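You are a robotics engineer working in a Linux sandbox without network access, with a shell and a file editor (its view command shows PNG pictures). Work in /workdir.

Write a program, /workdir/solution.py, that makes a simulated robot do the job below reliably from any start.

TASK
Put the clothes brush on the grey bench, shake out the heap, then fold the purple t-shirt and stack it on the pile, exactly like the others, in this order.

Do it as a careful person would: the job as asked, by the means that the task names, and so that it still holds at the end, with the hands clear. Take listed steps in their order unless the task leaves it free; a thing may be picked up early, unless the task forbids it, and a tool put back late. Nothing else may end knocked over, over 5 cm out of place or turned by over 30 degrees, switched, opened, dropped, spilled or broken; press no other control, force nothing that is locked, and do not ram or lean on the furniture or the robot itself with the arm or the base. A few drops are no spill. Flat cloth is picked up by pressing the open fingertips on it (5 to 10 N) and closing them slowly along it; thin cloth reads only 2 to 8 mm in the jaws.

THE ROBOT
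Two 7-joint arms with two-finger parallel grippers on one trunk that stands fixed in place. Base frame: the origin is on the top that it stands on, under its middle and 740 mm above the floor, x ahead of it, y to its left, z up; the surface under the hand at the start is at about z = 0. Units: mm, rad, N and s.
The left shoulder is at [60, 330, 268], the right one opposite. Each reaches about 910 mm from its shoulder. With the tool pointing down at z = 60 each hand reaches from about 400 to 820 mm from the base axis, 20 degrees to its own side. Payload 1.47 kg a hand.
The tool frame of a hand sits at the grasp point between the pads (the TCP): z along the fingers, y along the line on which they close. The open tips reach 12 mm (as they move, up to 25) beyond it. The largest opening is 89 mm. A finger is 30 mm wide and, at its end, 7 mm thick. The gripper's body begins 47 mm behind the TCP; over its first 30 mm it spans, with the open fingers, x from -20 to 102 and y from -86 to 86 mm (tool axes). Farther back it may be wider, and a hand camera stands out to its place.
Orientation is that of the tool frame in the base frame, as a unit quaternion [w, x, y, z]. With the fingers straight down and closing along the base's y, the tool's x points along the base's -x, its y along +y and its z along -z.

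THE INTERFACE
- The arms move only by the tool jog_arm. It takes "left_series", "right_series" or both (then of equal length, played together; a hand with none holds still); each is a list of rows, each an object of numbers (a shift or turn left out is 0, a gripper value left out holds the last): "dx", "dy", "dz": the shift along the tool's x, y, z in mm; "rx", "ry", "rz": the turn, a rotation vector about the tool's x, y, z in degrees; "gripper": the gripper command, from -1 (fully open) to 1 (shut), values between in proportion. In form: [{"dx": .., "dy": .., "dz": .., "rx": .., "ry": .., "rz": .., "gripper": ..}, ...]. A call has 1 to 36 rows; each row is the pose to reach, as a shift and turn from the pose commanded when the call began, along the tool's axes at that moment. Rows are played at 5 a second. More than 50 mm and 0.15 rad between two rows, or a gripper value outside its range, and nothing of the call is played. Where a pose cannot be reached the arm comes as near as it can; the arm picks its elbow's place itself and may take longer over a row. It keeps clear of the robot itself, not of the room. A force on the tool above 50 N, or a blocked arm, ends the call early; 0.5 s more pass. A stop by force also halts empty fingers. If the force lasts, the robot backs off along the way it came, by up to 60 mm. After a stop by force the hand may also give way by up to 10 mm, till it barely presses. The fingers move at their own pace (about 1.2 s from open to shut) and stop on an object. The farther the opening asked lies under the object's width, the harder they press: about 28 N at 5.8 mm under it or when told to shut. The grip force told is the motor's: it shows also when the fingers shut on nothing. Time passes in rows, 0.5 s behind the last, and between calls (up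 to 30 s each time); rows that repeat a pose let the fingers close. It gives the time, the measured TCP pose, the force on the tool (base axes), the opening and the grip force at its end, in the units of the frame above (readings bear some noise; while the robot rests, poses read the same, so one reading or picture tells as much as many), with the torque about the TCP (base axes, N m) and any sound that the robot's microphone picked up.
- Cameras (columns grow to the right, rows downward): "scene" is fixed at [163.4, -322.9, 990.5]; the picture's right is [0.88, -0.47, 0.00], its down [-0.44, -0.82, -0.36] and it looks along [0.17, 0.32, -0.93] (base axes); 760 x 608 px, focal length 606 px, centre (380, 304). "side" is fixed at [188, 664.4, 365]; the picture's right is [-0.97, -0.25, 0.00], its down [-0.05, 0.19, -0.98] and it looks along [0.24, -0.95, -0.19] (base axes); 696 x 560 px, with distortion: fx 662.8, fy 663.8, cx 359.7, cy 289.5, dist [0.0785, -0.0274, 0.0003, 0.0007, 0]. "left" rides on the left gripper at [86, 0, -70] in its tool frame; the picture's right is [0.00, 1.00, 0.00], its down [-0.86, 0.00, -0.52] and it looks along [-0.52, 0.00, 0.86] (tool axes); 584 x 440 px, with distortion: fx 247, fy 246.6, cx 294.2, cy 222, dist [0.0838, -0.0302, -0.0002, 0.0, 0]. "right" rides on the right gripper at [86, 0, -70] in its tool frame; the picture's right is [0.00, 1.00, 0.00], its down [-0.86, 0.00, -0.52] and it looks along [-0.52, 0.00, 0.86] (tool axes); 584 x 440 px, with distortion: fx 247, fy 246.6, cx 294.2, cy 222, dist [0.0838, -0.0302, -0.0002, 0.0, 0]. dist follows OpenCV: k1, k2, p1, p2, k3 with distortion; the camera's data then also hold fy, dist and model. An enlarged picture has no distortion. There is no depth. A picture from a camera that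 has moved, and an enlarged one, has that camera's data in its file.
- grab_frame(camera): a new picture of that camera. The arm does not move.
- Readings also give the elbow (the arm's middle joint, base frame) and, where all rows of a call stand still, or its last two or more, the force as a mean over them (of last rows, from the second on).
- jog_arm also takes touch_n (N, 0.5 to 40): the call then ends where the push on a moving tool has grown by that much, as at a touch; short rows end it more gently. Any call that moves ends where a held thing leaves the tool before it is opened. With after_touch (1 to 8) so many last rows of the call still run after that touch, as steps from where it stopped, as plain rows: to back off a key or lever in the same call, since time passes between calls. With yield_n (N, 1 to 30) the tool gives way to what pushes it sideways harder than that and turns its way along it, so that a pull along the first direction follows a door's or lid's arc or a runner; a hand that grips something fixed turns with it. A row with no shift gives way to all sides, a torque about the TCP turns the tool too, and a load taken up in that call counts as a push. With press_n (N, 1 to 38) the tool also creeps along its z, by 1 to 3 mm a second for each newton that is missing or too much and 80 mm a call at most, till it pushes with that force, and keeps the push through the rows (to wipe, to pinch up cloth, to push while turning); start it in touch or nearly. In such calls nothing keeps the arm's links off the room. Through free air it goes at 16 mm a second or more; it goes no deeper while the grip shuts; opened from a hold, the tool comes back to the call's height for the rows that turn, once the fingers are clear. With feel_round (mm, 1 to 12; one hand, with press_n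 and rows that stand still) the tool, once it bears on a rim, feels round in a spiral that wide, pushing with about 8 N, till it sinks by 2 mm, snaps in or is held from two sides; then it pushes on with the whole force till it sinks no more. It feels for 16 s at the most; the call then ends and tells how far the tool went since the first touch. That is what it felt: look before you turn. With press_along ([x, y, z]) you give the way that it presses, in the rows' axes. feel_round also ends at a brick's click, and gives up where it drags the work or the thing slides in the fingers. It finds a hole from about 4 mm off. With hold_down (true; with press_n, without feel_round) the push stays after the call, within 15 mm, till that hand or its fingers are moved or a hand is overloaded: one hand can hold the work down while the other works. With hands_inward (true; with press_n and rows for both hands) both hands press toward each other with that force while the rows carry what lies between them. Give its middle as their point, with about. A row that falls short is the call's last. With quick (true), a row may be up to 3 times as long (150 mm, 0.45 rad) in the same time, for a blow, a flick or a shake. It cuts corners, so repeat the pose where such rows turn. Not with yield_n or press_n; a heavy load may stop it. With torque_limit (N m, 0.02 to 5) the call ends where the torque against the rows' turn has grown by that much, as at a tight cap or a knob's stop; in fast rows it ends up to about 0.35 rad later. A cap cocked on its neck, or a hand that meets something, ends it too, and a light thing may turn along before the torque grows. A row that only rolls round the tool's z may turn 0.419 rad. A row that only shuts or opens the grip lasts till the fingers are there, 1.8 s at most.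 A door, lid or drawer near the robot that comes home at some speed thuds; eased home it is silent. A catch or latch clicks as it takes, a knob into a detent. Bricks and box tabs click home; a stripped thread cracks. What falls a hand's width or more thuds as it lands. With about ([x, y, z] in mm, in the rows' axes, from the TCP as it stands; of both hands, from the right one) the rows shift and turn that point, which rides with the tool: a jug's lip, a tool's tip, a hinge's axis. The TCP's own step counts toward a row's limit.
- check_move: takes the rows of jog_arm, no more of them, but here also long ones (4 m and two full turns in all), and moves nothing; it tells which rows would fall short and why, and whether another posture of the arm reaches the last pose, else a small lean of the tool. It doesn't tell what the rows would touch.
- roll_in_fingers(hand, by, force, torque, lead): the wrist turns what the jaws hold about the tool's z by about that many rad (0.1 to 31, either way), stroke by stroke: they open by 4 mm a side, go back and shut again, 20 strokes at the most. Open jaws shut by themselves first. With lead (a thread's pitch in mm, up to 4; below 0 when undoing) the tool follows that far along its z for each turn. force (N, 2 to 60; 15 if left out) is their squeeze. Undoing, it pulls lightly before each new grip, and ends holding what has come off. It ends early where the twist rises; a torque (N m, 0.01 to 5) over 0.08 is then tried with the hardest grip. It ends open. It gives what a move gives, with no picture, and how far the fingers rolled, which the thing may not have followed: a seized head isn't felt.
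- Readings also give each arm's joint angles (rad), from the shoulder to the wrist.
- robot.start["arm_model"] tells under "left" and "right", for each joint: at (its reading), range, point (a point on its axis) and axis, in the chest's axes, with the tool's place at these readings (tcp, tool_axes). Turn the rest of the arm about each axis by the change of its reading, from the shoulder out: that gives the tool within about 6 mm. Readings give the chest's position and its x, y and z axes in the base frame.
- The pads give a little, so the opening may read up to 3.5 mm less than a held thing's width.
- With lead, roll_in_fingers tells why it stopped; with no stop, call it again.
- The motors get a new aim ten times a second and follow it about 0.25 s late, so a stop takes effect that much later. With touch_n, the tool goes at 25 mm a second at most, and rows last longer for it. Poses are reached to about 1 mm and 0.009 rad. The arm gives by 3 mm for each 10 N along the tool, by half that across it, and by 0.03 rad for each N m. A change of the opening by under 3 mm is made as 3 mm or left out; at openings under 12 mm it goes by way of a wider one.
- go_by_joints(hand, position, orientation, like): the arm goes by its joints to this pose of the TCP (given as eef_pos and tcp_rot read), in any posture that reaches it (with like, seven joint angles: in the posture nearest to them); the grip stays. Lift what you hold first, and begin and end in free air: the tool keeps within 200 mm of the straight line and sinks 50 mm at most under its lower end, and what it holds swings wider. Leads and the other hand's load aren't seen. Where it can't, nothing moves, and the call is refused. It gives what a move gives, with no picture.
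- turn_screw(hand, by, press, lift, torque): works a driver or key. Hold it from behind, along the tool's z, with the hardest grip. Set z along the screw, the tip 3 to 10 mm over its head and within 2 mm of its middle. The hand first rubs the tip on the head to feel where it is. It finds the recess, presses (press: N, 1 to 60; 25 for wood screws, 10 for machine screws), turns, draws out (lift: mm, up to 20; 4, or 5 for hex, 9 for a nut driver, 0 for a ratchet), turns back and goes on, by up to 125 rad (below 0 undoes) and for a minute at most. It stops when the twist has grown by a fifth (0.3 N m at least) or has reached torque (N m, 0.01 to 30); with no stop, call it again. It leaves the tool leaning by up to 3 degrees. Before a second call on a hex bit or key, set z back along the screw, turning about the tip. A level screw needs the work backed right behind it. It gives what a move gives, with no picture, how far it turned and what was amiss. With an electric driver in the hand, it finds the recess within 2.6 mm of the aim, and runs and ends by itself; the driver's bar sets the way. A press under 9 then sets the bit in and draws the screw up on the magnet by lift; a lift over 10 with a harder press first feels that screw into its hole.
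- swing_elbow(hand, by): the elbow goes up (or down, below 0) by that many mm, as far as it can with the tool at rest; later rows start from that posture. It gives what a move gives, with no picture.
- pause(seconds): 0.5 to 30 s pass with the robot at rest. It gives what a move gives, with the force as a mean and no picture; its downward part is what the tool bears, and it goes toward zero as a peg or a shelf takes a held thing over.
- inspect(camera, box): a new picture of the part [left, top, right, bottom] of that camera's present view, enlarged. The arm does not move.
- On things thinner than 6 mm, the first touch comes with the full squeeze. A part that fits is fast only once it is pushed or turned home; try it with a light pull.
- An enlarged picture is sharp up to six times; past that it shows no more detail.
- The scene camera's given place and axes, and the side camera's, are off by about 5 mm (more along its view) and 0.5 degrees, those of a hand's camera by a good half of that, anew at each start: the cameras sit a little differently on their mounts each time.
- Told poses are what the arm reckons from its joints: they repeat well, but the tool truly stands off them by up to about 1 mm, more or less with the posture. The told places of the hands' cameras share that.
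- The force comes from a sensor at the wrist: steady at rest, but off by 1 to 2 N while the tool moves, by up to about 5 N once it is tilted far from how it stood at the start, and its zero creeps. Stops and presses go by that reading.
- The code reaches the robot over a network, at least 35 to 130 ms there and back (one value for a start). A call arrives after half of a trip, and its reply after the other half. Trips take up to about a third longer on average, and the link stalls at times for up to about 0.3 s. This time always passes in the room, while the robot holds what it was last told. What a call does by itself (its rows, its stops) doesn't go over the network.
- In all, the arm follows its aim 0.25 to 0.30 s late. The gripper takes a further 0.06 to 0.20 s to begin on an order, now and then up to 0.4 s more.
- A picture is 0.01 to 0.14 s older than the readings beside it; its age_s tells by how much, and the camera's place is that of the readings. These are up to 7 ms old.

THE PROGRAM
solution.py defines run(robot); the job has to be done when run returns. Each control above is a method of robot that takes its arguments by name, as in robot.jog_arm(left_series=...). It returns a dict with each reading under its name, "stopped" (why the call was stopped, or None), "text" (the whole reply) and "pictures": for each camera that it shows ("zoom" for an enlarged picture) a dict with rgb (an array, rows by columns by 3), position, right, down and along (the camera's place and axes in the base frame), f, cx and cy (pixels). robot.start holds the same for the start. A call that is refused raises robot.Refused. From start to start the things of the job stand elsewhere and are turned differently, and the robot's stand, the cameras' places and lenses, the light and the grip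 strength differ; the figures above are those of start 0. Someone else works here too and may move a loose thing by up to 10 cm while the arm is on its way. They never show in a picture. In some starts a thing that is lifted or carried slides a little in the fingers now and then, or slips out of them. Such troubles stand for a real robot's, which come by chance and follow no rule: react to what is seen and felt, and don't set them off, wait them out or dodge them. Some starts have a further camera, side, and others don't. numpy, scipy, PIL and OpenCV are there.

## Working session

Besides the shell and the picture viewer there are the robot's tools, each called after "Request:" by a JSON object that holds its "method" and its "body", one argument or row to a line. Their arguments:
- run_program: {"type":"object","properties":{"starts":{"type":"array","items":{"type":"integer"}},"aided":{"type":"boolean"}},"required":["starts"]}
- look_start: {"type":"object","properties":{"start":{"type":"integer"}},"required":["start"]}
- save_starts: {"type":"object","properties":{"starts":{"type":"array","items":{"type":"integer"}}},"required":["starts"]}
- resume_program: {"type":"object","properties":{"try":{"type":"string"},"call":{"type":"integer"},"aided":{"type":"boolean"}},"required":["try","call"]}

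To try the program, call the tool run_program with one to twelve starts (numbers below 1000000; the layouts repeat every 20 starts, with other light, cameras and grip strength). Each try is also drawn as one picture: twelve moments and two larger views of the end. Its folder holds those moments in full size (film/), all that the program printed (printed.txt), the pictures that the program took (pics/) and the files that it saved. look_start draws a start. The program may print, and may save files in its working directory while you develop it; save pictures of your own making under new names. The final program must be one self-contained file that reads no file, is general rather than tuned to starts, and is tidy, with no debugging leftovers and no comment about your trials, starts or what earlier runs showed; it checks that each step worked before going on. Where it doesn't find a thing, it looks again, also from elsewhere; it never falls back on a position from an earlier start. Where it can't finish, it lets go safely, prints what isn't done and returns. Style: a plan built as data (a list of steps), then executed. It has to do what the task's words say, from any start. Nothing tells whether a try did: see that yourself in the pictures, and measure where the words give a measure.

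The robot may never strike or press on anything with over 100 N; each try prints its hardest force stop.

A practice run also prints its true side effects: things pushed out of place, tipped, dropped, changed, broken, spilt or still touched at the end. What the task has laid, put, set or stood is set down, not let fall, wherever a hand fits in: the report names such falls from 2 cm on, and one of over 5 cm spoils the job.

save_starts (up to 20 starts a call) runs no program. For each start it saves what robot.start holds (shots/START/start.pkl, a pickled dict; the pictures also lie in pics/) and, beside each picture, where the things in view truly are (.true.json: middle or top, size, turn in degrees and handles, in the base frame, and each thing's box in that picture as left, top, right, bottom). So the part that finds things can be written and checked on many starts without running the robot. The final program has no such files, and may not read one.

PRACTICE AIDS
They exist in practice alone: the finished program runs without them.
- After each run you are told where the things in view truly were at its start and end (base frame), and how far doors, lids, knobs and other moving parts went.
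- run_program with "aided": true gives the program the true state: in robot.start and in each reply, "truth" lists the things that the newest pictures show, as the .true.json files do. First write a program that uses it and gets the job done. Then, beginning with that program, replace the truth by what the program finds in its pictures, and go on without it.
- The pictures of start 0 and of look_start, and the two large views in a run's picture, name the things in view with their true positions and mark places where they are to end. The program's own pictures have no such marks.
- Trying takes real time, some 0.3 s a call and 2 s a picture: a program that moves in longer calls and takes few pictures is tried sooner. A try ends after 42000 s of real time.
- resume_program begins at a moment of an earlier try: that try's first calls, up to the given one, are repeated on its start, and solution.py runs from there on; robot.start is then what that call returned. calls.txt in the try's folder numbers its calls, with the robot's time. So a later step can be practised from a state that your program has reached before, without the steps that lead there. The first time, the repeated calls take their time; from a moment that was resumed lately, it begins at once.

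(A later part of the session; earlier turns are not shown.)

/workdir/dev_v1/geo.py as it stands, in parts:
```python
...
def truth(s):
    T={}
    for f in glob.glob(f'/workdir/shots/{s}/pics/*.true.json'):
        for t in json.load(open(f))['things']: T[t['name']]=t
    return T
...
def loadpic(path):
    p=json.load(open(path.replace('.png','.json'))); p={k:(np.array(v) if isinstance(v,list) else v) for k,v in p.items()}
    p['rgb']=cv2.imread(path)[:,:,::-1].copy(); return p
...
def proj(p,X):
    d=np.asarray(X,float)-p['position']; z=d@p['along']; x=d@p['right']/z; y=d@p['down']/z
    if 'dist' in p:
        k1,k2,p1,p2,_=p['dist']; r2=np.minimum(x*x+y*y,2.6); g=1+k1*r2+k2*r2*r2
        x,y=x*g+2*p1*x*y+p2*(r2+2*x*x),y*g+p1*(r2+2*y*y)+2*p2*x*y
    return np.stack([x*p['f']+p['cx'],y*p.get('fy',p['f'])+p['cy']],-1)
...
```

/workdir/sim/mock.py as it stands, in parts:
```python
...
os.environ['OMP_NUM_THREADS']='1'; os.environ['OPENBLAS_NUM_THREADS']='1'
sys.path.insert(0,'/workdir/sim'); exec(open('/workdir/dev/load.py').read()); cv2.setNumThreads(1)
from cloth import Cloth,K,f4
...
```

View /workdir/runs/013_start38/film.png

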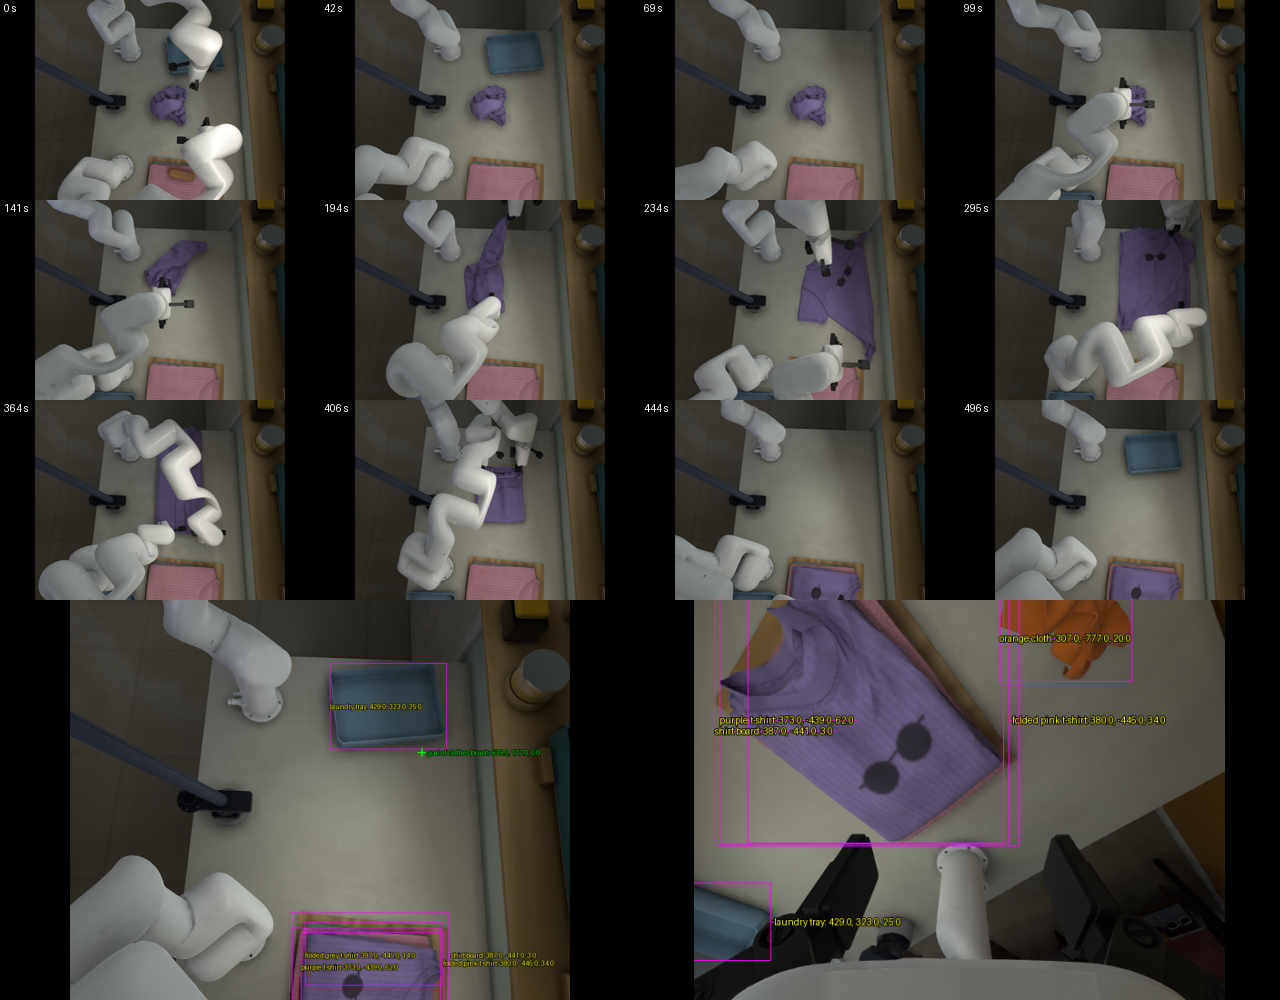

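```bash
cd /workdir && for s in 21 22 26 28 30 38 20; do echo "== $s"; sed -n '/===== fold the second side/,$p' runs/013_start$s/log.txt | grep -E "check_shape|SHOT|LENIENT|!!!|see_collar \[|press_n" | cut -c1-200 | grep -v "(90, 90)"; done; ls runs/013_start38/pics | tail -22
```

```text
== 21
 334.2   jog 7 {press_n: 6}  | l [634, 318, 7, 90, 0] gap 4.8 g28.0 F[-1.1, 0.0, 4.9] e[271, 360, 475] | r [587, -187, 5, 90, 0] gap 4.0 g28.1 F[-1.3, -0.1, 5.5] e[249, -281, 493]
 346.6 SHOT 13 see_shirt
 346.6 > check_shape (Shirt, Box([389.8, 120.2], (677.8, 264.7), 89.5), (660, 280.0), (45, 24), 18) 
 366.8   jog 5 {press_n: 4.0}  | l [487, -204, 5, 0, 0] gap 58.4 g0.5 F[-1.2, 0.1, 3.8] e[247, 122, 371] | r [299, -208, 3, 20, 0] gap 58.4 g0.9 F[-0.8, -0.4, 3.5] e[59, -326, 566]
 369.6 SHOT 14 scoop
 371.9 SHOT 15 lifted
 377.9 < see_collar [396.5, 267.8]
 377.9 SHOT 16 see_collar
 395.4 > check_shape (Shirt, Box([404.2, 92.7], (361.4, 265.5), 92.7), (362.0, 280.0), (30, 24), 15) 
 395.4 SHOT 17 see_packet
 404.8   jog 5 {press_n: 4.0}  | l [495, 246, 3, 3, 0] gap 74.4 g0.8 F[-1.1, 0.2, 4.3] e[191, 322, 535] | r [299, 239, 3, 3, 0] gap 74.4 g1.1 F[-0.8, -0.2, 3.4] e[206, -109, 404]
 408.2 SHOT 18 scoop
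 410.3 SHOT 19 lifted
 422.6 SHOT 20 hang
 441.4 > check_shape (Shirt, Box([397.4, -485.8], (352.8, 271.7), -6.1), (362.0, 280.0), (30, 24), 15) 
 441.4 SHOT 21 see_packet
 441.4 !!!!! stack the shirt on the pile Trouble('the shirt does not lie square on the pile')
== 22
 356.2   jog 7 {press_n: 6}  | l [646, 348, 6, -60, 0] gap 4.6 g17.7 F[-1.5, -0.5, 6.3] e[278, 321, 470] | r [564, -145, 5, 90, 0] gap 3.4 g27.8 F[-1.5, 1.4, 5.8] e[210, -192, 485]
 370.5 SHOT 13 see_shirt
 370.5 > check_shape (Shirt, Box([362.2, 168.1], (677.2, 285.8), 90.3), (660, 280.0), (45, 24), 18) 
 387.0   jog 5 {press_n: 4.0}  | l [473, -161, 4, 1, 0] gap 57.8 g0.7 F[-0.2, -0.7, 3.2] e[276, 167, 392] | r [268, -153, 3, 20, 0] gap 58.9 g1.7 F[-2.5, -1.1, 4.9] e[54, -319, 565]
 389.7 SHOT 14 scoop
 391.5 SHOT 15 lifted
 397.1 < see_collar [353.3, 262.0]
 397.1 SHOT 16 see_collar
 417.4 > check_shape (Shirt, Box([357.5, 83.4], (362.8, 291.7), 91.2), (362.0, 280.0), (30, 24), 15) 
 417.4 SHOT 17 see_packet
 428.1   jog 5 {press_n: 4.0}  | l [461, 237, 4, 1, 0] gap 74.1 g0.0 F[-0.3, 0.5, 1.0] e[167, 299, 544] | r [247, 228, 2, 2, 1] gap 74.5 g0.8 F[-0.4, 0.3, 2.8] e[176, -112, 434]
 431.5 SHOT 18 scoop
 433.8 SHOT 19 lifted
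 447.3 SHOT 20 hang
 466.9 > check_shape (Shirt, Box([418.9, -476.2], (330.7, 287.9), 16.7), (362.0, 280.0), (30, 24), 15) 
 466.9 LENIENT the folded shirt measures 331 by 288 mm
 466.9 SHOT 21 see_packet
== 26
 432.2   jog 7 {press_n: 6}  | l [579, 404, 5, 90, 0] gap 4.1 g26.0 F[-2.3, 0.0, 6.3] e[236, 391, 500] | r [514, -114, 5, 90, 0] gap 4.1 g26.4 F[-0.6, -0.1, 6.8] e[194, -217, 509]
 444.0 SHOT 17 see_shirt
 444.0 > check_shape (Shirt, Box([327.4, 195.1], (676.5, 285.5), 90.3), (660, 280.0), (45, 24), 18) 
 462.6   jog 5 {press_n: 4.0}  | l [430, -136, 3, 0, 0] gap 58.4 g0.6 F[0.3, -0.3, 3.2] e[251, 179, 439] | r [240, -128, 3, 30, 0] gap 58.0 g1.2 F[-1.6, -1.4, 5.2] e[52, -322, 565]
 465.3 SHOT 18 scoop
 467.2 SHOT 19 lifted
 474.1 < see_collar [309.9, 262.1]
 474.1 SHOT 20 see_collar
 490.5 > check_shape (Shirt, Box([320.4, 85.4], (363.3, 282.6), 94.0), (362.0, 280.0), (30, 24), 15) 
 490.5 SHOT 21 see_packet
 503.5   jog 5 {press_n: 4.0}  | l [413, 248, -2, 4, 0] gap 84.4 g2.4 F[-1.4, 1.1, 4.4] e[139, 307, 554] | r [201, 218, 0, 4, 0] gap 84.0 g0.8 F[-0.8, -1.2, 2.8] e[171, -121, 448]
 507.3 SHOT 22 scoop
 509.0 SHOT 23 lifted
 523.6 SHOT 24 hang
 542.6 > check_shape (Shirt, Box([390.9, -412.8], (330.8, 319.8), 16.4), (362.0, 280.0), (30, 24), 15) 
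 542.6 LENIENT the folded shirt measures 331 by 320 mm
 542.6 SHOT 25 see_packet
 542.6 !!!!! stack the shirt on the pile Trouble('the shirt does not lie square on the pile')
== 28
 362.5   jog 7 {press_n: 6}  | l [607, 463, 5, 90, 0] gap 5.0 g19.2 F[-2.4, -0.3, 6.7] e[260, 379, 483] | r [516, -40, 6, 90, 0] gap 4.3 g6.1 F[-0.1, -0.4, 6.3] e[227, -236, 496]
 380.6 SHOT 13 see_shirt
 380.6 > check_shape (Shirt, Box([308.9, 269.6], (683.6, 280.7), 91.3), (660, 280.0), (45, 24), 18) 
 399.8   jog 5 {press_n: 4.0}  | l [419, -61, 7, 1, 0] gap 58.4 g0.7 F[-1.0, -0.3, 3.9] e[231, 219, 485] | r [213, -59, 3, 1, 0] gap 58.1 g0.2 F[-0.3, 0.2, 3.2] e[66, -299, 564]
 403.2 SHOT 14 scoop
 405.6 SHOT 15 lifted
 413.9 < see_collar [352.5, 297.5]
 413.9 SHOT 16 see_collar
 430.3 > check_shape (Shirt, Box([333.5, 111.1], (364.7, 334.2), 95.0), (362.0, 280.0), (30, 24), 15) 
 430.3 LENIENT the folded shirt measures 365 by 334 mm
 430.3 SHOT 17 see_packet
 445.3   jog 5 {press_n: 4.0}  | l [460, 212, -1, 5, 0] gap 84.5 g2.1 F[-1.6, 0.6, 4.7] e[172, 297, 542] | r [194, 242, -2, -5, 1] gap 84.5 g1.1 F[0.2, -0.2, 3.5] e[136, -99, 440]
 449.1 SHOT 18 scoop
 451.5 SHOT 19 lifted
 466.3 SHOT 20 hang
 482.5 > check_shape (Shirt, Box([373.4, -269.5], (437.5, 300.7), 20.7), (362.0, 280.0), (30, 24), 15) 
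 482.5 LENIENT the folded shirt measures 438 by 301 mm
 482.5 SHOT 21 see_packet
 482.5 !!!!! stack the shirt on the pile Trouble('the shirt does not lie square on the pile')
== 30
 460.9   jog 9 {press_n: 6}  | l [610, 359, 7, 60, 12] gap 7.2 g12.3 F[-2.3, -0.4, 6.5] e[234, 379, 504] | r [559, -139, 6, 90, 0] gap 3.6 g28.0 F[-0.4, -0.6, 5.8] e[219, -222, 495]
 470.1 SHOT 17 see_shirt
 470.1 > check_shape (Shirt, Box([355.2, 163.3], (673.4, 272.6), 92.8), (660, 280.0), (45, 24), 18) 
 485.5   jog 5 {press_n: 4.0}  | l [476, -159, 3, 3, 0] gap 58.0 g0.9 F[-1.3, 0.0, 4.5] e[282, 172, 388] | r [274, -156, 3, 13, 0] gap 58.8 g1.7 F[-2.1, -1.7, 5.9] e[56, -318, 565]
 488.3 SHOT 18 scoop
 490.7 SHOT 19 lifted
 496.2 < see_collar [342.9, 261.6]
 496.2 SHOT 20 see_collar
 512.2 > check_shape (Shirt, Box([352.0, 88.1], (359.0, 278.9), 93.7), (362.0, 280.0), (30, 24), 15) 
 512.2 SHOT 21 see_packet
 523.2   jog 5 {press_n: 4.0}  | l [444, 251, 2, 4, 0] gap 74.4 g1.0 F[-2.7, 0.3, 4.6] e[156, 302, 548] | r [245, 227, 2, 4, 0] gap 74.4 g0.7 F[-0.8, -0.3, 4.0] e[188, -117, 431]
 526.5 SHOT 22 scoop
 528.9 SHOT 23 lifted
 545.0 SHOT 24 hang
== 38
 335.5   jog 7 {press_n: 6}  | l [592, 367, 6, 90, 1] gap 6.4 g9.9 F[-0.1, -0.8, 6.2] e[241, 397, 494] | r [569, -124, 5, 90, 0] gap 3.6 g19.8 F[-1.5, 0.2, 6.8] e[233, -234, 491]
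 346.1 SHOT 11 see_shirt
 346.1 > check_shape (Shirt, Box([356.3, 177.1], (675.3, 269.1), 91.6), (660, 280.0), (45, 24), 18) 
 361.4   jog 5 {press_n: 4.0}  | l [465, -149, 2, 1, 0] gap 58.0 g1.2 F[-1.1, 0.2, 4.4] e[222, 134, 423] | r [269, -152, 3, 12, 0] gap 58.4 g0.7 F[-1.0, -0.2, 4.3] e[52, -318, 565]
 364.1 SHOT 12 scoop
 365.8 SHOT 13 lifted
 371.9 < see_collar [349.7, 263.7]
 371.9 SHOT 14 see_collar
 386.5 > check_shape (Shirt, Box([352.2, 91.4], (355.3, 270.2), 92.1), (362.0, 280.0), (30, 24), 15) 
 386.5 SHOT 15 see_packet
 398.2   jog 5 {press_n: 4.0}  | l [441, 244, 3, 2, 0] gap 74.0 g0.4 F[-0.4, -0.1, 1.7] e[154, 299, 549] | r [249, 233, 3, 2, 0] gap 74.0 g0.5 F[-0.7, -0.1, 2.9] e[175, -107, 429]
 401.8 SHOT 16 scoop
 406.2 SHOT 17 lifted
 423.6 SHOT 18 hang
 443.5 > check_shape (Shirt, Box([390.3, -446.2], (329.2, 264.6), -1.6), (362.0, 280.0), (30, 24), 15) 
 443.5 LENIENT the folded shirt measures 329 by 265 mm
 443.5 SHOT 19 see_packet
== 20
 503.6   jog 8 {press_n: 6}  | l [656, 318, 7, -60, 7] gap 6.3 g16.7 F[0.6, -0.9, 6.1] e[271, 332, 478] | r [592, -194, 5, 90, 0] gap 4.4 g27.5 F[-1.4, 0.6, 6.4] e[232, -208, 478]
 515.3 SHOT 20 see_shirt
 515.3 > check_shape (Shirt, Box([402.7, 122.4], (684.8, 280.5), 90.5), (660, 280.0), (45, 24), 18) 
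 533.9   jog 5 {press_n: 4.0}  | l [510, -211, 6, 1, 0] gap 57.7 g0.8 F[0.5, -0.1, 2.3] e[272, 137, 349] | r [305, -205, 3, 0, 0] gap 58.5 g1.0 F[-1.1, -0.2, 4.5] e[57, -318, 565]
 536.7 SHOT 21 scoop
 538.6 SHOT 22 lifted
 545.5 < see_collar [378.3, 271.9]
 545.5 SHOT 23 see_collar
263_scene.json
263_scene.png
264_side.json
264_side.png
265_left.json
265_left.png
266_right.json
266_right.png
273_scene.json
273_scene.png
274_side.json
274_side.png
283_right.json
283_right.png
284_scene.json
284_scene.png
285_side.json
285_side.png
290_right.json
290_right.png
309_left.json
309_left.png
```

```bash
cd /workdir && cat dev/geo.py | head -60; cat dev/mont.py; head -c 600 runs/013_start38/pics/283_right.json; echo; tail -5 runs/013_start38/calls.txt | cut -c1-200; for s in 21 22 26 28 30 38; do echo $s $(ls runs/013_start$s/pics/*.png | xargs -n1 basename | tail -30 | tr '\n' ' '); done
```

```text
import json,glob,pickle,numpy as np,cv2
def truth(s):
    T={}
    for f in glob.glob(f'/workdir/shots/{s}/pics/*.true.json'):
        for t in json.load(open(f))['things']: T[t['name']]=t
    return T
def start(s): return pickle.load(open(f'/workdir/shots/{s}/start.pkl','rb'))
def loadpic(path):
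    p=json.load(open(path.replace('.png','.json'))); p={k:(np.array(v) if isinstance(v,list) else v) for k,v in p.items()}
    p['rgb']=cv2.imread(path)[:,:,::-1].copy(); return p
def rays(p,uv):
    uv=np.asarray(uv,float).reshape(-1,2)
    K=np.array([[p['f'],0,p['cx']],[0,p.get('fy',p['f']),p['cy']],[0,0,1.]])
    n=cv2.undistortPoints(uv[:,None],K,np.array(p.get('dist',np.zeros(5)),float))[:,0]
    return n[:,:1]*p['right']+n[:,1:]*p['down']+p['along']
def proj(p,X):
    d=np.asarray(X,float)-p['position']; z=d@p['along']; x=d@p['right']/z; y=d@p['down']/z
    if 'dist' in p:
        k1,k2,p1,p2,_=p['dist']; r2=np.minimum(x*x+y*y,2.6); g=1+k1*r2+k2*r2*r2
        x,y=x*g+2*p1*x*y+p2*(r2+2*x*x),y*g+p1*(r2+2*y*y)+2*p2*x*y
    return np.stack([x*p['f']+p['cx'],y*p.get('fy',p['f'])+p['cy']],-1)
def ortho(p,z=0,x=(-150,800),y=(-1000,900),res=2.):
    X,Y=np.meshgrid(np.arange(x[1],x[0],-res),np.arange(y[1],y[0],-res),indexing='ij')
    uv=proj(p,np.stack([X,Y,np.full_like(X,z)],-1)).astype(np.float32)
    return cv2.remap(p['rgb'],uv[...,0],uv[...,1],cv2.INTER_LINEAR)
import sys
from PIL import Image, ImageDraw
def mont(files, out, cols=3, w=584):
    ims=[Image.open(f).convert('RGB') for f in files]
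    ims=[i.resize((w,int(i.height*w/i.width)),Image.LANCZOS) for i in ims]
    h=max(i.height for i in ims); rows=(len(ims)+cols-1)//cols
    M=Image.new('RGB',(w*cols,h*rows))
    for k,i in enumerate(ims):
        M.paste(i,(w*(k%cols),h*(k//cols)))
        ImageDraw.Draw(M).text((w*(k%cols)+3,h*(k//cols)+3),'/'.join(files[k].split('/')[-3::2]),fill=(255,255,0))
    M.save(out)
if __name__=='__main__':
    mont(sys.argv[3:], '/tmp/m.png', int(sys.argv[1]), int(sys.argv[2]))
{"position": [423.0, -458.8, 487.4], "right": [-0.3376, -0.9413, -0.0033], "down": [-0.9295, 0.3328, 0.1589], "along": [-0.1485, 0.0567, -0.9873], "f": 247.0, "cx": 294.2, "cy": 222.0, "fy": 246.6, "dist": [0.0838, -0.0302, -0.0002, 0.0, 0], "model": "radial", "age_s": 0.087}
274 488.8 s jog_arm
275 490.8 s go_by_joints
276 490.8 s grab_frame
277 493.7 s jog_arm
278 495.8 s go_by_joints
21 215_right.png 218_left.png 219_right.png 220_scene.png 221_side.png 227_right.png 235_scene.png 236_side.png 238_scene.png 239_side.png 240_left.png 241_right.png 245_left.png 246_right.png 247_scene.png 248_side.png 255_left.png 256_scene.png 257_side.png 264_scene.png 265_side.png 267_scene.png 268_side.png 269_left.png 270_right.png 275_scene.png 276_side.png 284_right.png 285_scene.png 286_side.png
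22 224_right.png 225_scene.png 226_side.png 231_right.png 237_scene.png 238_side.png 240_scene.png 241_side.png 242_left.png 243_right.png 247_left.png 248_right.png 249_scene.png 250_side.png 258_left.png 259_scene.png 260_side.png 268_scene.png 269_side.png 271_scene.png 272_side.png 273_left.png 274_right.png 279_scene.png 280_side.png 288_right.png 289_scene.png 290_side.png 295_right.png 314_left.png
26 262_right.png 266_left.png 267_right.png 268_scene.png 269_side.png 274_right.png 281_scene.png 282_side.png 284_scene.png 285_side.png 286_left.png 287_right.png 292_left.png 293_right.png 294_scene.png 295_side.png 303_left.png 304_scene.png 305_side.png 313_scene.png 314_side.png 316_scene.png 317_side.png 318_left.png 319_right.png 325_scene.png 326_side.png 334_right.png 335_scene.png 336_side.png
28 232_right.png 236_left.png 237_right.png 238_scene.png 239_side.png 244_right.png 252_scene.png 253_side.png 255_scene.png 256_side.png 257_left.png 258_right.png 263_left.png 264_right.png 265_scene.png 266_side.png 273_left.png 274_scene.png 275_side.png 284_scene.png 285_side.png 287_scene.png 288_side.png 289_left.png 290_right.png 296_scene.png 297_side.png 304_right.png 305_scene.png 306_side.png
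30 279_scene.png 280_side.png 289_left.png 290_right.png 292_left.png 293_right.png 294_scene.png 295_side.png 300_right.png 306_scene.png 307_side.png 309_scene.png 310_side.png 311_left.png 312_right.png 316_left.png 317_right.png 318_scene.png 319_side.png 327_left.png 328_scene.png 329_side.png 337_scene.png 338_side.png 340_scene.png 341_side.png 342_left.png 343_right.png 349_scene.png 350_side.png
38 215_right.png 216_scene.png 217_side.png 222_right.png 229_scene.png 230_side.png 232_scene.png 233_side.png 234_left.png 235_right.png 239_left.png 240_right.png 241_scene.png 242_side.png 249_left.png 250_scene.png 251_side.png 259_scene.png 260_side.png 263_scene.png 264_side.png 265_left.png 266_right.png 273_scene.png 274_side.png 283_right.png 284_scene.png 285_side.png 290_right.png 309_left.png
```

```bash
cd /workdir && cat > dev/crop.py <<'E'
# crop.py cols size(mm) px  spec...   spec = runDir:pic:x:y:angle:z   (angle direction is drawn UP)
import sys; sys.path.insert(0,'/workdir/dev')
from geo import *
def crop(path,x,y,a,z,size=460,px=400,box=(372,286)):
    p=loadpic(path); t=np.linspace(size/2,-size/2,px); A,B=np.meshgrid(t,t,indexing='ij'); c,s=np.cos(np.radians(a)),np.sin(np.radians(a))
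    uv=proj(p,np.dstack([x+A*c-B*s,y+A*s+B*c,np.full_like(A,z)])).astype('f4')
    im=cv2.remap(p['rgb'],uv[...,0],uv[...,1],cv2.INTER_CUBIC).astype('f4'); im=np.clip(im*215/np.percentile(im,97),0,255).astype('u1')[...,::-1].copy()
    k=px/size
    if box: cv2.rectangle(im,(int(px/2-box[1]/2*k),int(px/2-box[0]/2*k)),(int(px/2+box[1]/2*k),int(px/2+box[0]/2*k)),(0,255,0),1)
    cv2.putText(im,path.split('runs/')[-1].replace('_start',' ').replace('/pics/',' '),(2,12),0,.42,(0,255,255)); return im
def grid(ims,cols,out='/tmp/m.png'):
    ims=list(ims)+[0*ims[0]]*(-len(ims)%cols); cv2.imwrite(out,np.vstack([np.hstack(ims[i:i+cols]) for i in range(0,len(ims),cols)]))
if __name__=='__main__':
    cols,size,px=map(int,sys.argv[1:4]); ims=[]
    for sp in sys.argv[4:]:
        d,n,*v=sp.split(':'); ims.append(crop(glob.glob(f'/workdir/runs/{d}/pics/{n}_*.png')[0],*map(float,v),size,px))
    grid(ims,cols)
E
python3 dev/crop.py 5 460 380 013_start21:255:404:93:93:15 013_start22:258:357:83:91:15 013_start26:303:320:85:94:15 013_start28:273:333:111:95:15 013_start38:249:352:91:92:15  013_start21:284:410:-484:-4:60 013_start22:288:412:-468:17:60 013_start26:334:368:-406:15:60 013_start28:304:419:-215:10:60 013_start38:283:380:-445:-2:60
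```

```text
(no output)
```

View /tmp/m.png

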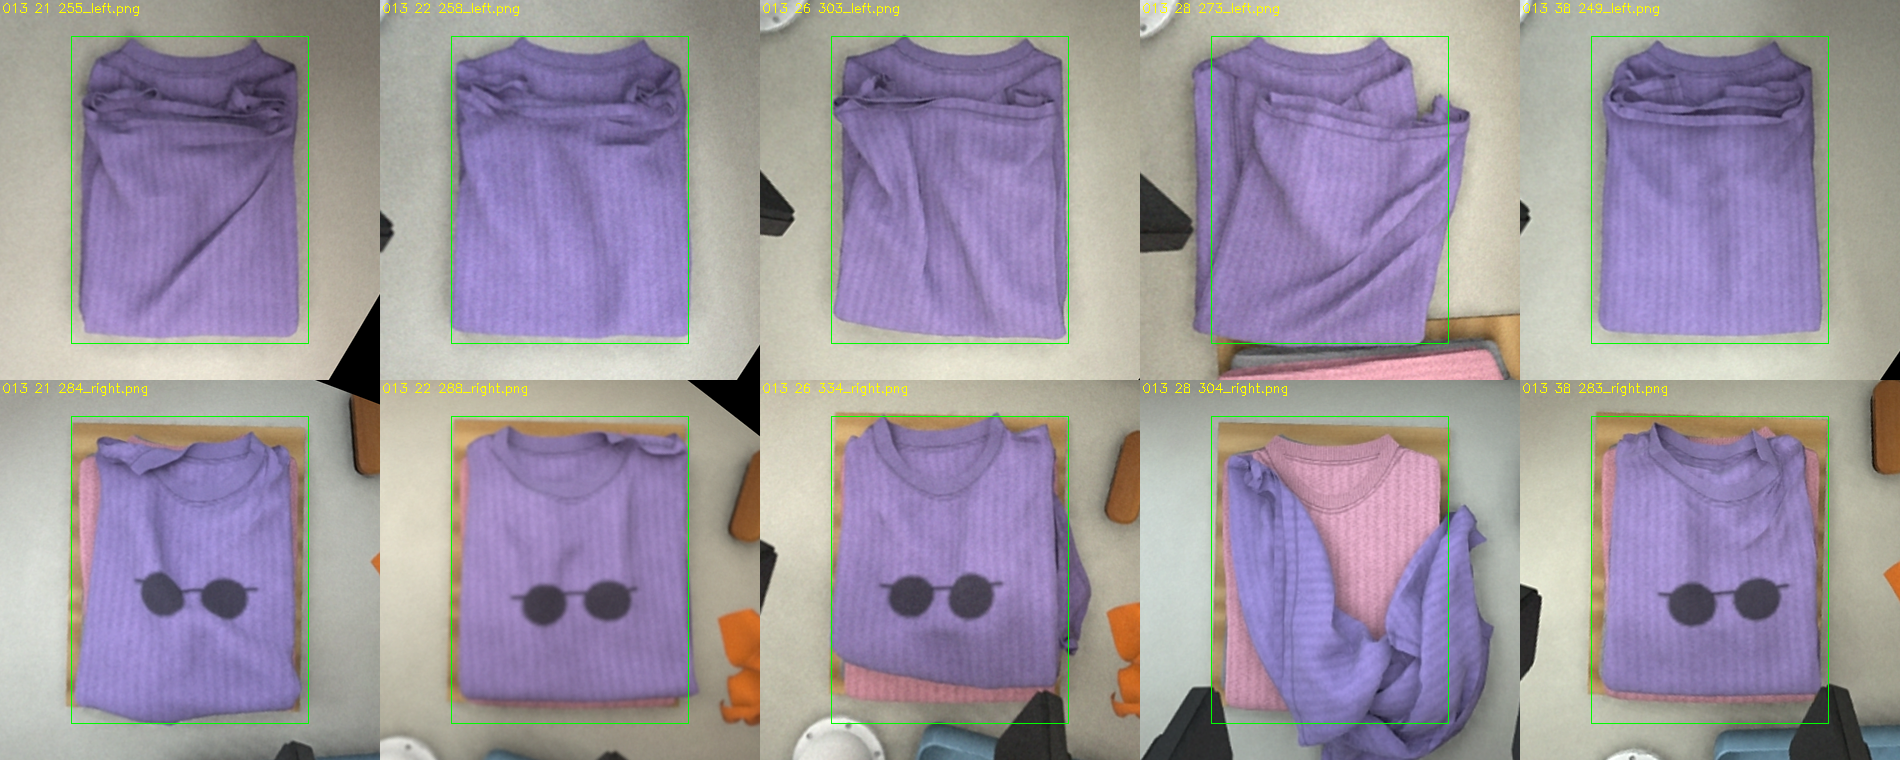

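```bash
cd /workdir && python3 - <<'E'
import sys; sys.path.insert(0,'dev')
from geo import *
T=truth(18)
for n,t in T.items():
    if 'shirt' in n: print(n,{k:v for k,v in t.items() if k!='box'})
E
python3 dev/crop.py 3 440 600 013_start38:222:380:-445:-2:44 013_start22:231:412:-468:17:44 013_start26:274:368:-406:15:44 013_start38:283:380:-445:-2:62 013_start22:288:412:-468:17:62 013_start21:284:410:-484:-4:62
```

```text
purple t-shirt {'name': 'purple t-shirt', 'centre': [302.0, 9.0, 54.0], 'corners': [[218.0, -68.0, 113.0], [379.0, -105.0, 22.0], [385.0, 98.0, 30.0], [291.0, 118.0, 14.0]], 'top_z': 166.0, 'own_corners': [[384.0, -30.0, 2.0], [360.0, -12.0, 2.0], [390.0, 57.0, 26.0], [379.0, 50.0, 1.0]], 'lies_open': 0.1, 'neck': [273.0, 18.0, 87.0]}
folded pink t-shirt {'name': 'folded pink t-shirt', 'centre': [380.0, -445.0, 34.0], 'size': [286.0, 372.0, 20.0], 'yaw': -92.0, 'tilt': 0, 'foot_top_z': [25.0, 44.0]}
folded grey t-shirt {'name': 'folded grey t-shirt', 'centre': [397.0, -445.0, 14.0], 'size': [286.0, 372.0, 20.0], 'yaw': -95.0, 'tilt': 0, 'foot_top_z': [1.0, 27.0]}
shirt board {'name': 'shirt board', 'centre': [387.0, -441.0, 3.0], 'size': [320.0, 390.0, 5.0], 'yaw': -94.0, 'tilt': 0, 'foot_top_z': [0.0, 5.0]}
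```

View /tmp/m.png

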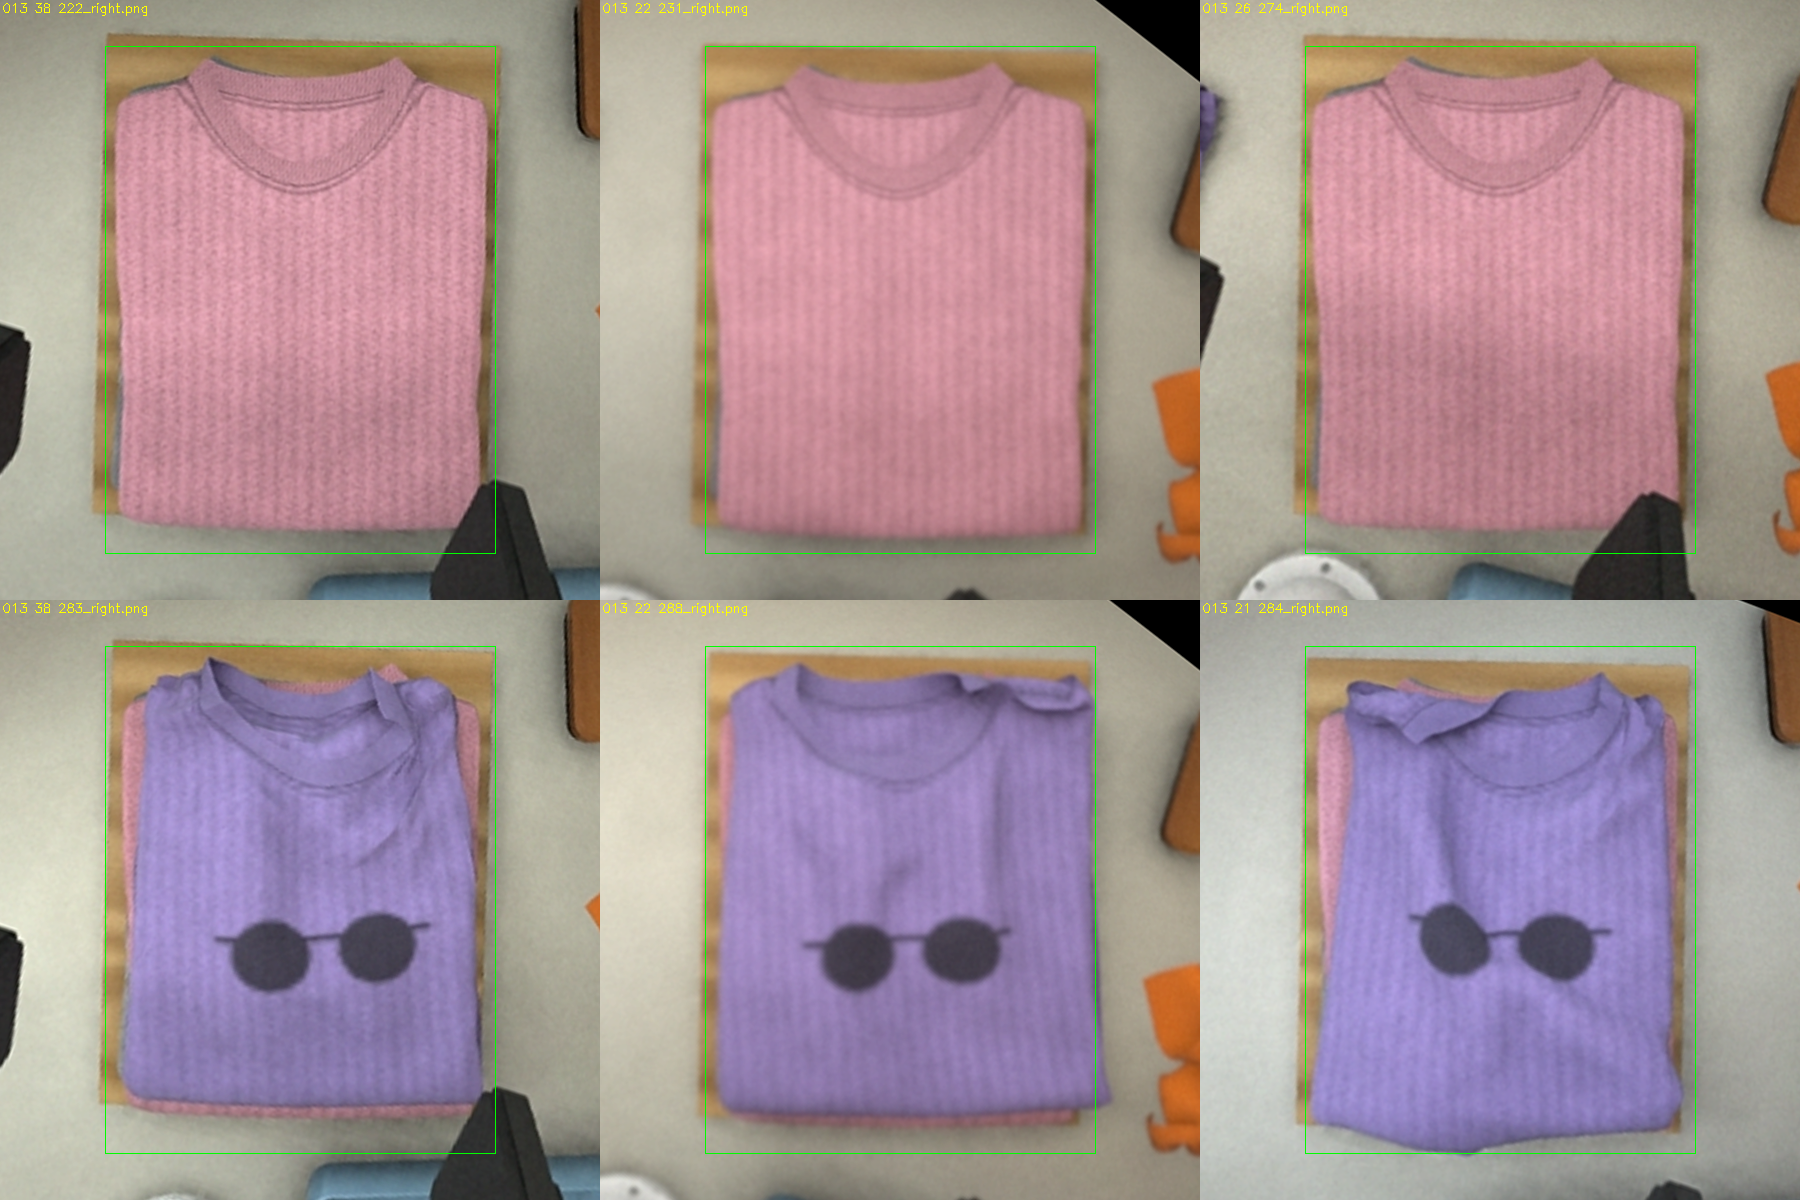

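```bash
cd /workdir && python3 - <<'E'
import cv2,numpy as np
L=[(38,[259,260,263,264,273,274]),(22,[268,269,271,272,279,280]),(21,[264,265,267,268,275,276]),(26,[313,314,316,317,325,326])]
import glob
rows=[]
for s,ns in L:
    r=[]
    for n in [ns[1],ns[3],ns[5]]+[ns[3]+1,ns[3]+2]:
        im=cv2.imread(glob.glob(f'runs/013_start{s}/pics/{n}_*.png')[0]).astype('f4'); im=np.clip(im*220/np.percentile(im,98),0,255).astype('u1')
        r.append(cv2.resize(im,(400,310),interpolation=cv2.INTER_AREA))
    rows.append(np.hstack(r))
cv2.imwrite('/tmp/m.png',np.vstack(rows))
E
```

```text
(no output)
```

View /tmp/m.png

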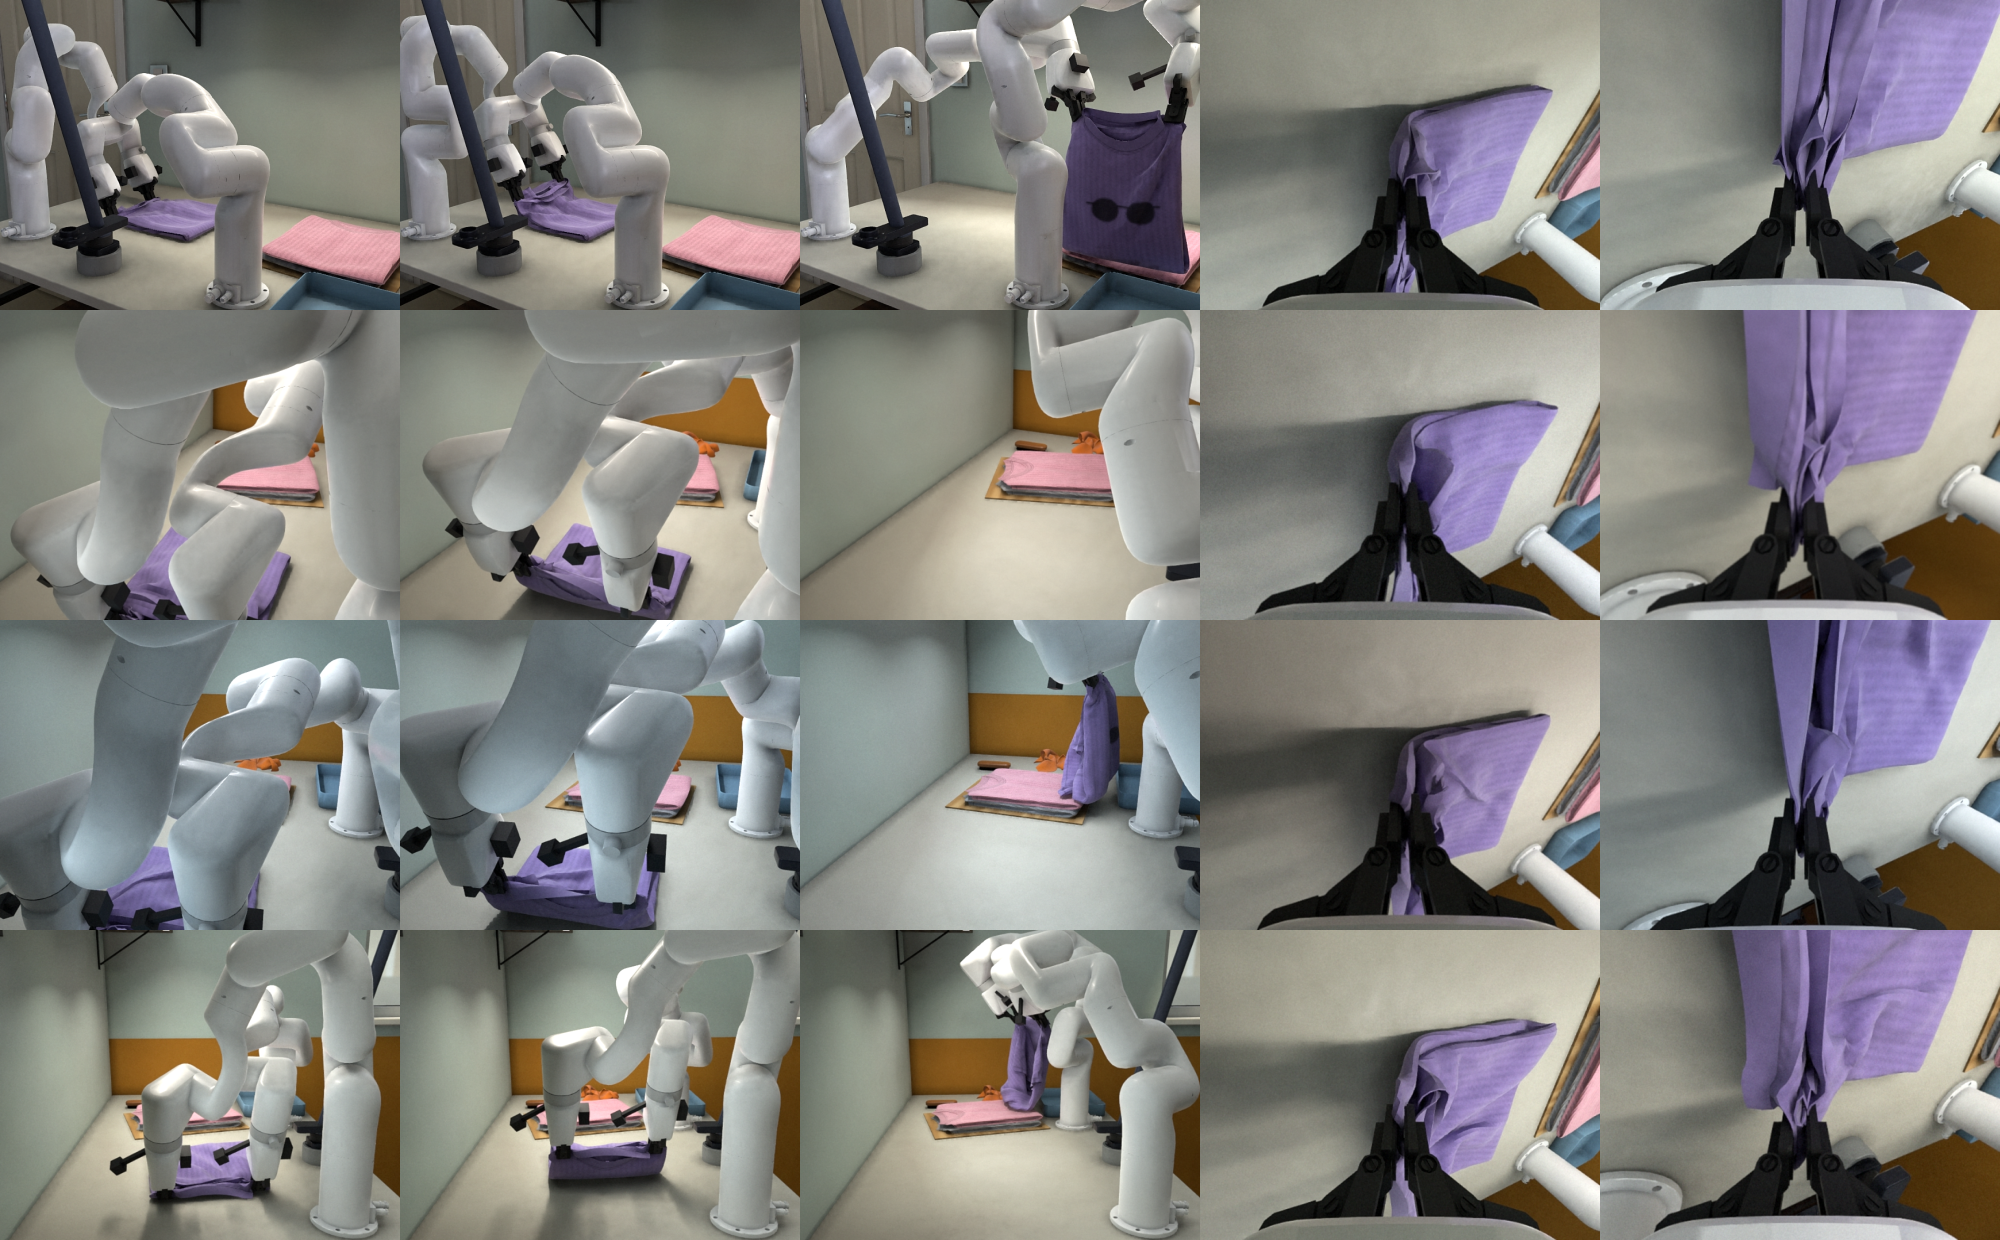

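```bash
cd /workdir && for s in 23 33; do echo "== $s"; grep -n -B14 -A6 '!!!!! fold the hem' runs/013_start$s/log.txt | cut -c1-330; done
```

```text
== 23
282- 481.6   jog 5 {press_n: 4.0}  | l [425, -135, 3, 0, 1] gap 58.3 g0.6 F[-0.8, 0.0, 3.8] e[249, 181, 443] | r [201, -130, 12, -31, 0] gap 58.0 g1.1 F[-2.0, -0.2, 3.5] e[55, -308, 565]
283- 484.9   jog 10 {}  | l [427, -113, 9, -1, -1] gap 9.3 g27.8 F[-0.6, 0.0, 5.6] e[246, 183, 448] | r [207, -112, 14, -30, 0] gap 5.3 g28.2 F[0.9, -0.4, 0.4] e[58, -300, 564]
284- 484.9 SHOT 16 scoop
285- 486.5   jog 4 {}  | l [427, -120, 91, -1, 0] gap 9.3 g26.8 F[-0.5, 0.2, -1.2] e[227, 195, 474] | r [207, -121, 95, -31, 0] gap 4.7 g27.8 F[0.5, -0.4, -1.0] e[20, -412, 551]
286- 486.5 SHOT 17 lifted
287- 489.5   jog 6 {}  | l [454, -275, 124, 1, 6] gap 8.7 g26.7 F[-1.4, 0.3, -0.6] e[234, 124, 394] | r [234, -280, 124, -29, -20] gap 4.7 g27.6 F[1.1, -0.3, -0.7] e[-36, -541, 454]
288- 490.8   jog 3 {}  | l [463, -336, 145, 1, 18] gap 8.4 g25.3 F[-0.6, 0.4, -0.8] e[227, 112, 382] | r [243, -343, 145, -29, -20] gap 4.7 g28.0 F[0.8, -0.5, -0.4] e[-113, -565, 328]
289- 491.8 UNWIND right (0.7, -1.5, -0.3, 3.1, -0.6, 1.5, 1.2)
290- 493.8   jog 3 {}  | l [458, -217, 144, 1, 12] gap 8.4 g25.4 F[-0.6, -0.1, -0.4] e[229, 194, 472] | r [239, -224, 144, -29, -13] gap 4.7 g28.0 F[0.5, -0.6, -0.8] e[-52, -481, 499]
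291- 496.5   jog 7 {}  | l [451, 3, 146, 1, 0] gap 8.4 g25.0 F[-0.7, -0.3, -0.8] e[161, 283, 544] | r [231, -3, 143, -28, 0] gap 4.7 g27.6 F[0.5, -0.8, -0.6] e[50, -298, 564]
292- 496.5 > see_collar (91.9) 
293- 496.5 < see_collar [366.1, 270.7]
294- 496.5 SHOT 18 see_collar
295- 503.6   jog 19 {} stopped in row 19 (left hand): the arm was blocked (arm near the other arm); the commanded pose is now the measured one | l [479, 201, 106, 1, 1] gap 29.4 g0.1 F[-0.3, -0.2, 0.4] e[117, 311, 560] | r [259, 196, 109, -28, 22] gap 29.4 g0.1 F[-1.0, 0.1, 0.2] e[119, -177, 517]
296: 503.6 !!!!! fold the hem over Trouble('the arm was stopped: stopped in row 19 (left hand): the arm was blocked (arm near the other arm); the commanded pose is now the measured one')
297- 503.6 ===== shake out the heap real 123 min
298- 504.4   jog 7 {quick: True} stopped in row 1 (left hand): the arm was blocked (arm near the other arm); the commanded pose is now the measured one | l [479, 201, 105, 1, 1] gap 29.4 g0.1 F[-0.2, -0.4, -0.3] e[117, 311, 560] | r [260, 195, 107, -32, 16] gap 29.4 g0.0 F[0.1, -0.1, -0.2] e[119, -177, 516]
299- 504.4 !!!!! shake out the heap Trouble('the arm was stopped: stopped in row 1 (left hand): the arm was blocked (arm near the other arm); the commanded pose is now the measured one')
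300- 504.4 ===== shake out the heap real 123 min
301- 506.3   jog 6 {quick: True}  | l [415, 402, 338, 0, 22] gap 88.7 g0.0 F[0.4, 0.9, -0.1] e[-99, 417, 504] | r [407, 39, 338, 0, 22] gap 88.3 g0.0 F[0.8, -0.7, -0.3] e[26, -316, 563]
302- 507.8 UNWIND left (-0.2, -0.7, -0.0, 2.4, -0.0, 1.1, -0.2)
== 33
254- 451.7 SHOT 14 scoop
255- 454.1   jog 4 {}  | l [428, -110, 94, 1, 0] gap 6.4 g5.1 F[-1.9, 0.5, 0.3] e[226, 203, 480] | r [230, -113, 94, 31, 0] gap 4.1 g20.6 F[0.9, -0.5, 0.3] e[-106, -307, 514]
256- 454.1 SHOT 15 lifted
257- 456.4   jog 5 {}  | l [445, -270, 125, 3, 4] gap 6.4 g5.0 F[-1.5, 0.3, -0.1] e[232, 121, 392] | r [248, -276, 125, 33, -4] gap 4.1 g20.4 F[0.5, -0.3, 0.4] e[-155, -277, 467]
258- 457.6 UNWIND right (-0.5, -1.2, 0.7, 2.9, 0.7, 1.4, -0.9)
259- 459.6   jog 3 {}  | l [452, -328, 145, 3, 16] gap 6.0 g5.2 F[-0.6, 0.3, -0.5] e[226, 116, 392] | r [255, -337, 144, 33, 0] gap 4.1 g20.4 F[0.2, -0.5, 0.6] e[-133, -159, 417]
260- 460.5 UNWIND right (-0.6, -1.2, 0.5, 3.0, 0.5, 1.3, -1.0)
261- 462.6   jog 3 {}  | l [444, -185, 146, 3, 9] gap 6.0 g5.8 F[-0.6, -0.1, -0.2] e[220, 213, 490] | r [248, -195, 145, 33, 0] gap 4.1 g21.0 F[0.3, -0.9, 0.2] e[-178, -210, 401]
262- 465.4 UNWIND right (1.4, -1.1, -0.8, 2.8, -0.7, 1.4, 0.7)
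263- 468.1   jog 6 {}  | l [434, 5, 143, 3, 0] gap 4.3 g20.6 F[-0.3, 0.1, 0.0] e[150, 287, 549] | r [237, -4, 145, 33, 0] gap 4.1 g21.2 F[-0.1, -0.7, 0.6] e[139, -392, 548]
264- 468.1 > see_collar (92.8) 
265- 468.1 < see_collar [316.3, 279.4]
266- 468.1 SHOT 16 see_collar
267- 477.6   jog 17 {} stopped in row 15 (left hand): the arm was blocked (arm near the other arm); the commanded pose is now the measured one | l [418, 211, 31, 3, 4] gap 29.5 g0.1 F[0.3, -0.1, -0.3] e[117, 317, 560] | r [221, 203, 29, 33, -7] gap 30.0 g0.2 F[-0.3, -1.0, 1.1] e[15, -104, 456]
268: 477.6 !!!!! fold the hem over Trouble('the arm was stopped: stopped in row 15 (left hand): the arm was blocked (arm near the other arm); the commanded pose is now the measured one')
269- 477.6 ===== shake out the heap real 112 min
270- 479.9   jog 8 {quick: True}  | l [469, 409, 340, 0, 22] gap 88.8 g0.1 F[-1.0, 0.3, 0.4] e[-44, 312, 546] | r [461, 46, 340, 0, 22] gap 88.8 g0.1 F[-0.1, -1.3, 0.9] e[112, -343, 561]
271- 482.5   jog 4 {quick: True}  | l [355, 501, 340, 0, 22] gap 88.8 g0.0 F[-1.0, 0.1, 0.9] e[-114, 285, 505] | r [329, -21, 340, 0, 22] gap 88.8 g0.1 F[0.1, -1.6, 0.9] e[107, -485, 518]
272- 485.5 UNWIND right (0.5, -0.6, 0.3, 2.3, 0.2, 1.0, 0.7)
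273- 485.5 SHOT 17 see_shirt
274- 488.8   jog 5 {quick: True}  | r [388, -294, 325, -23, 0] gap 88.8 g0.0 F[0.0, -1.0, 0.5] e[-32, -349, 551]
```

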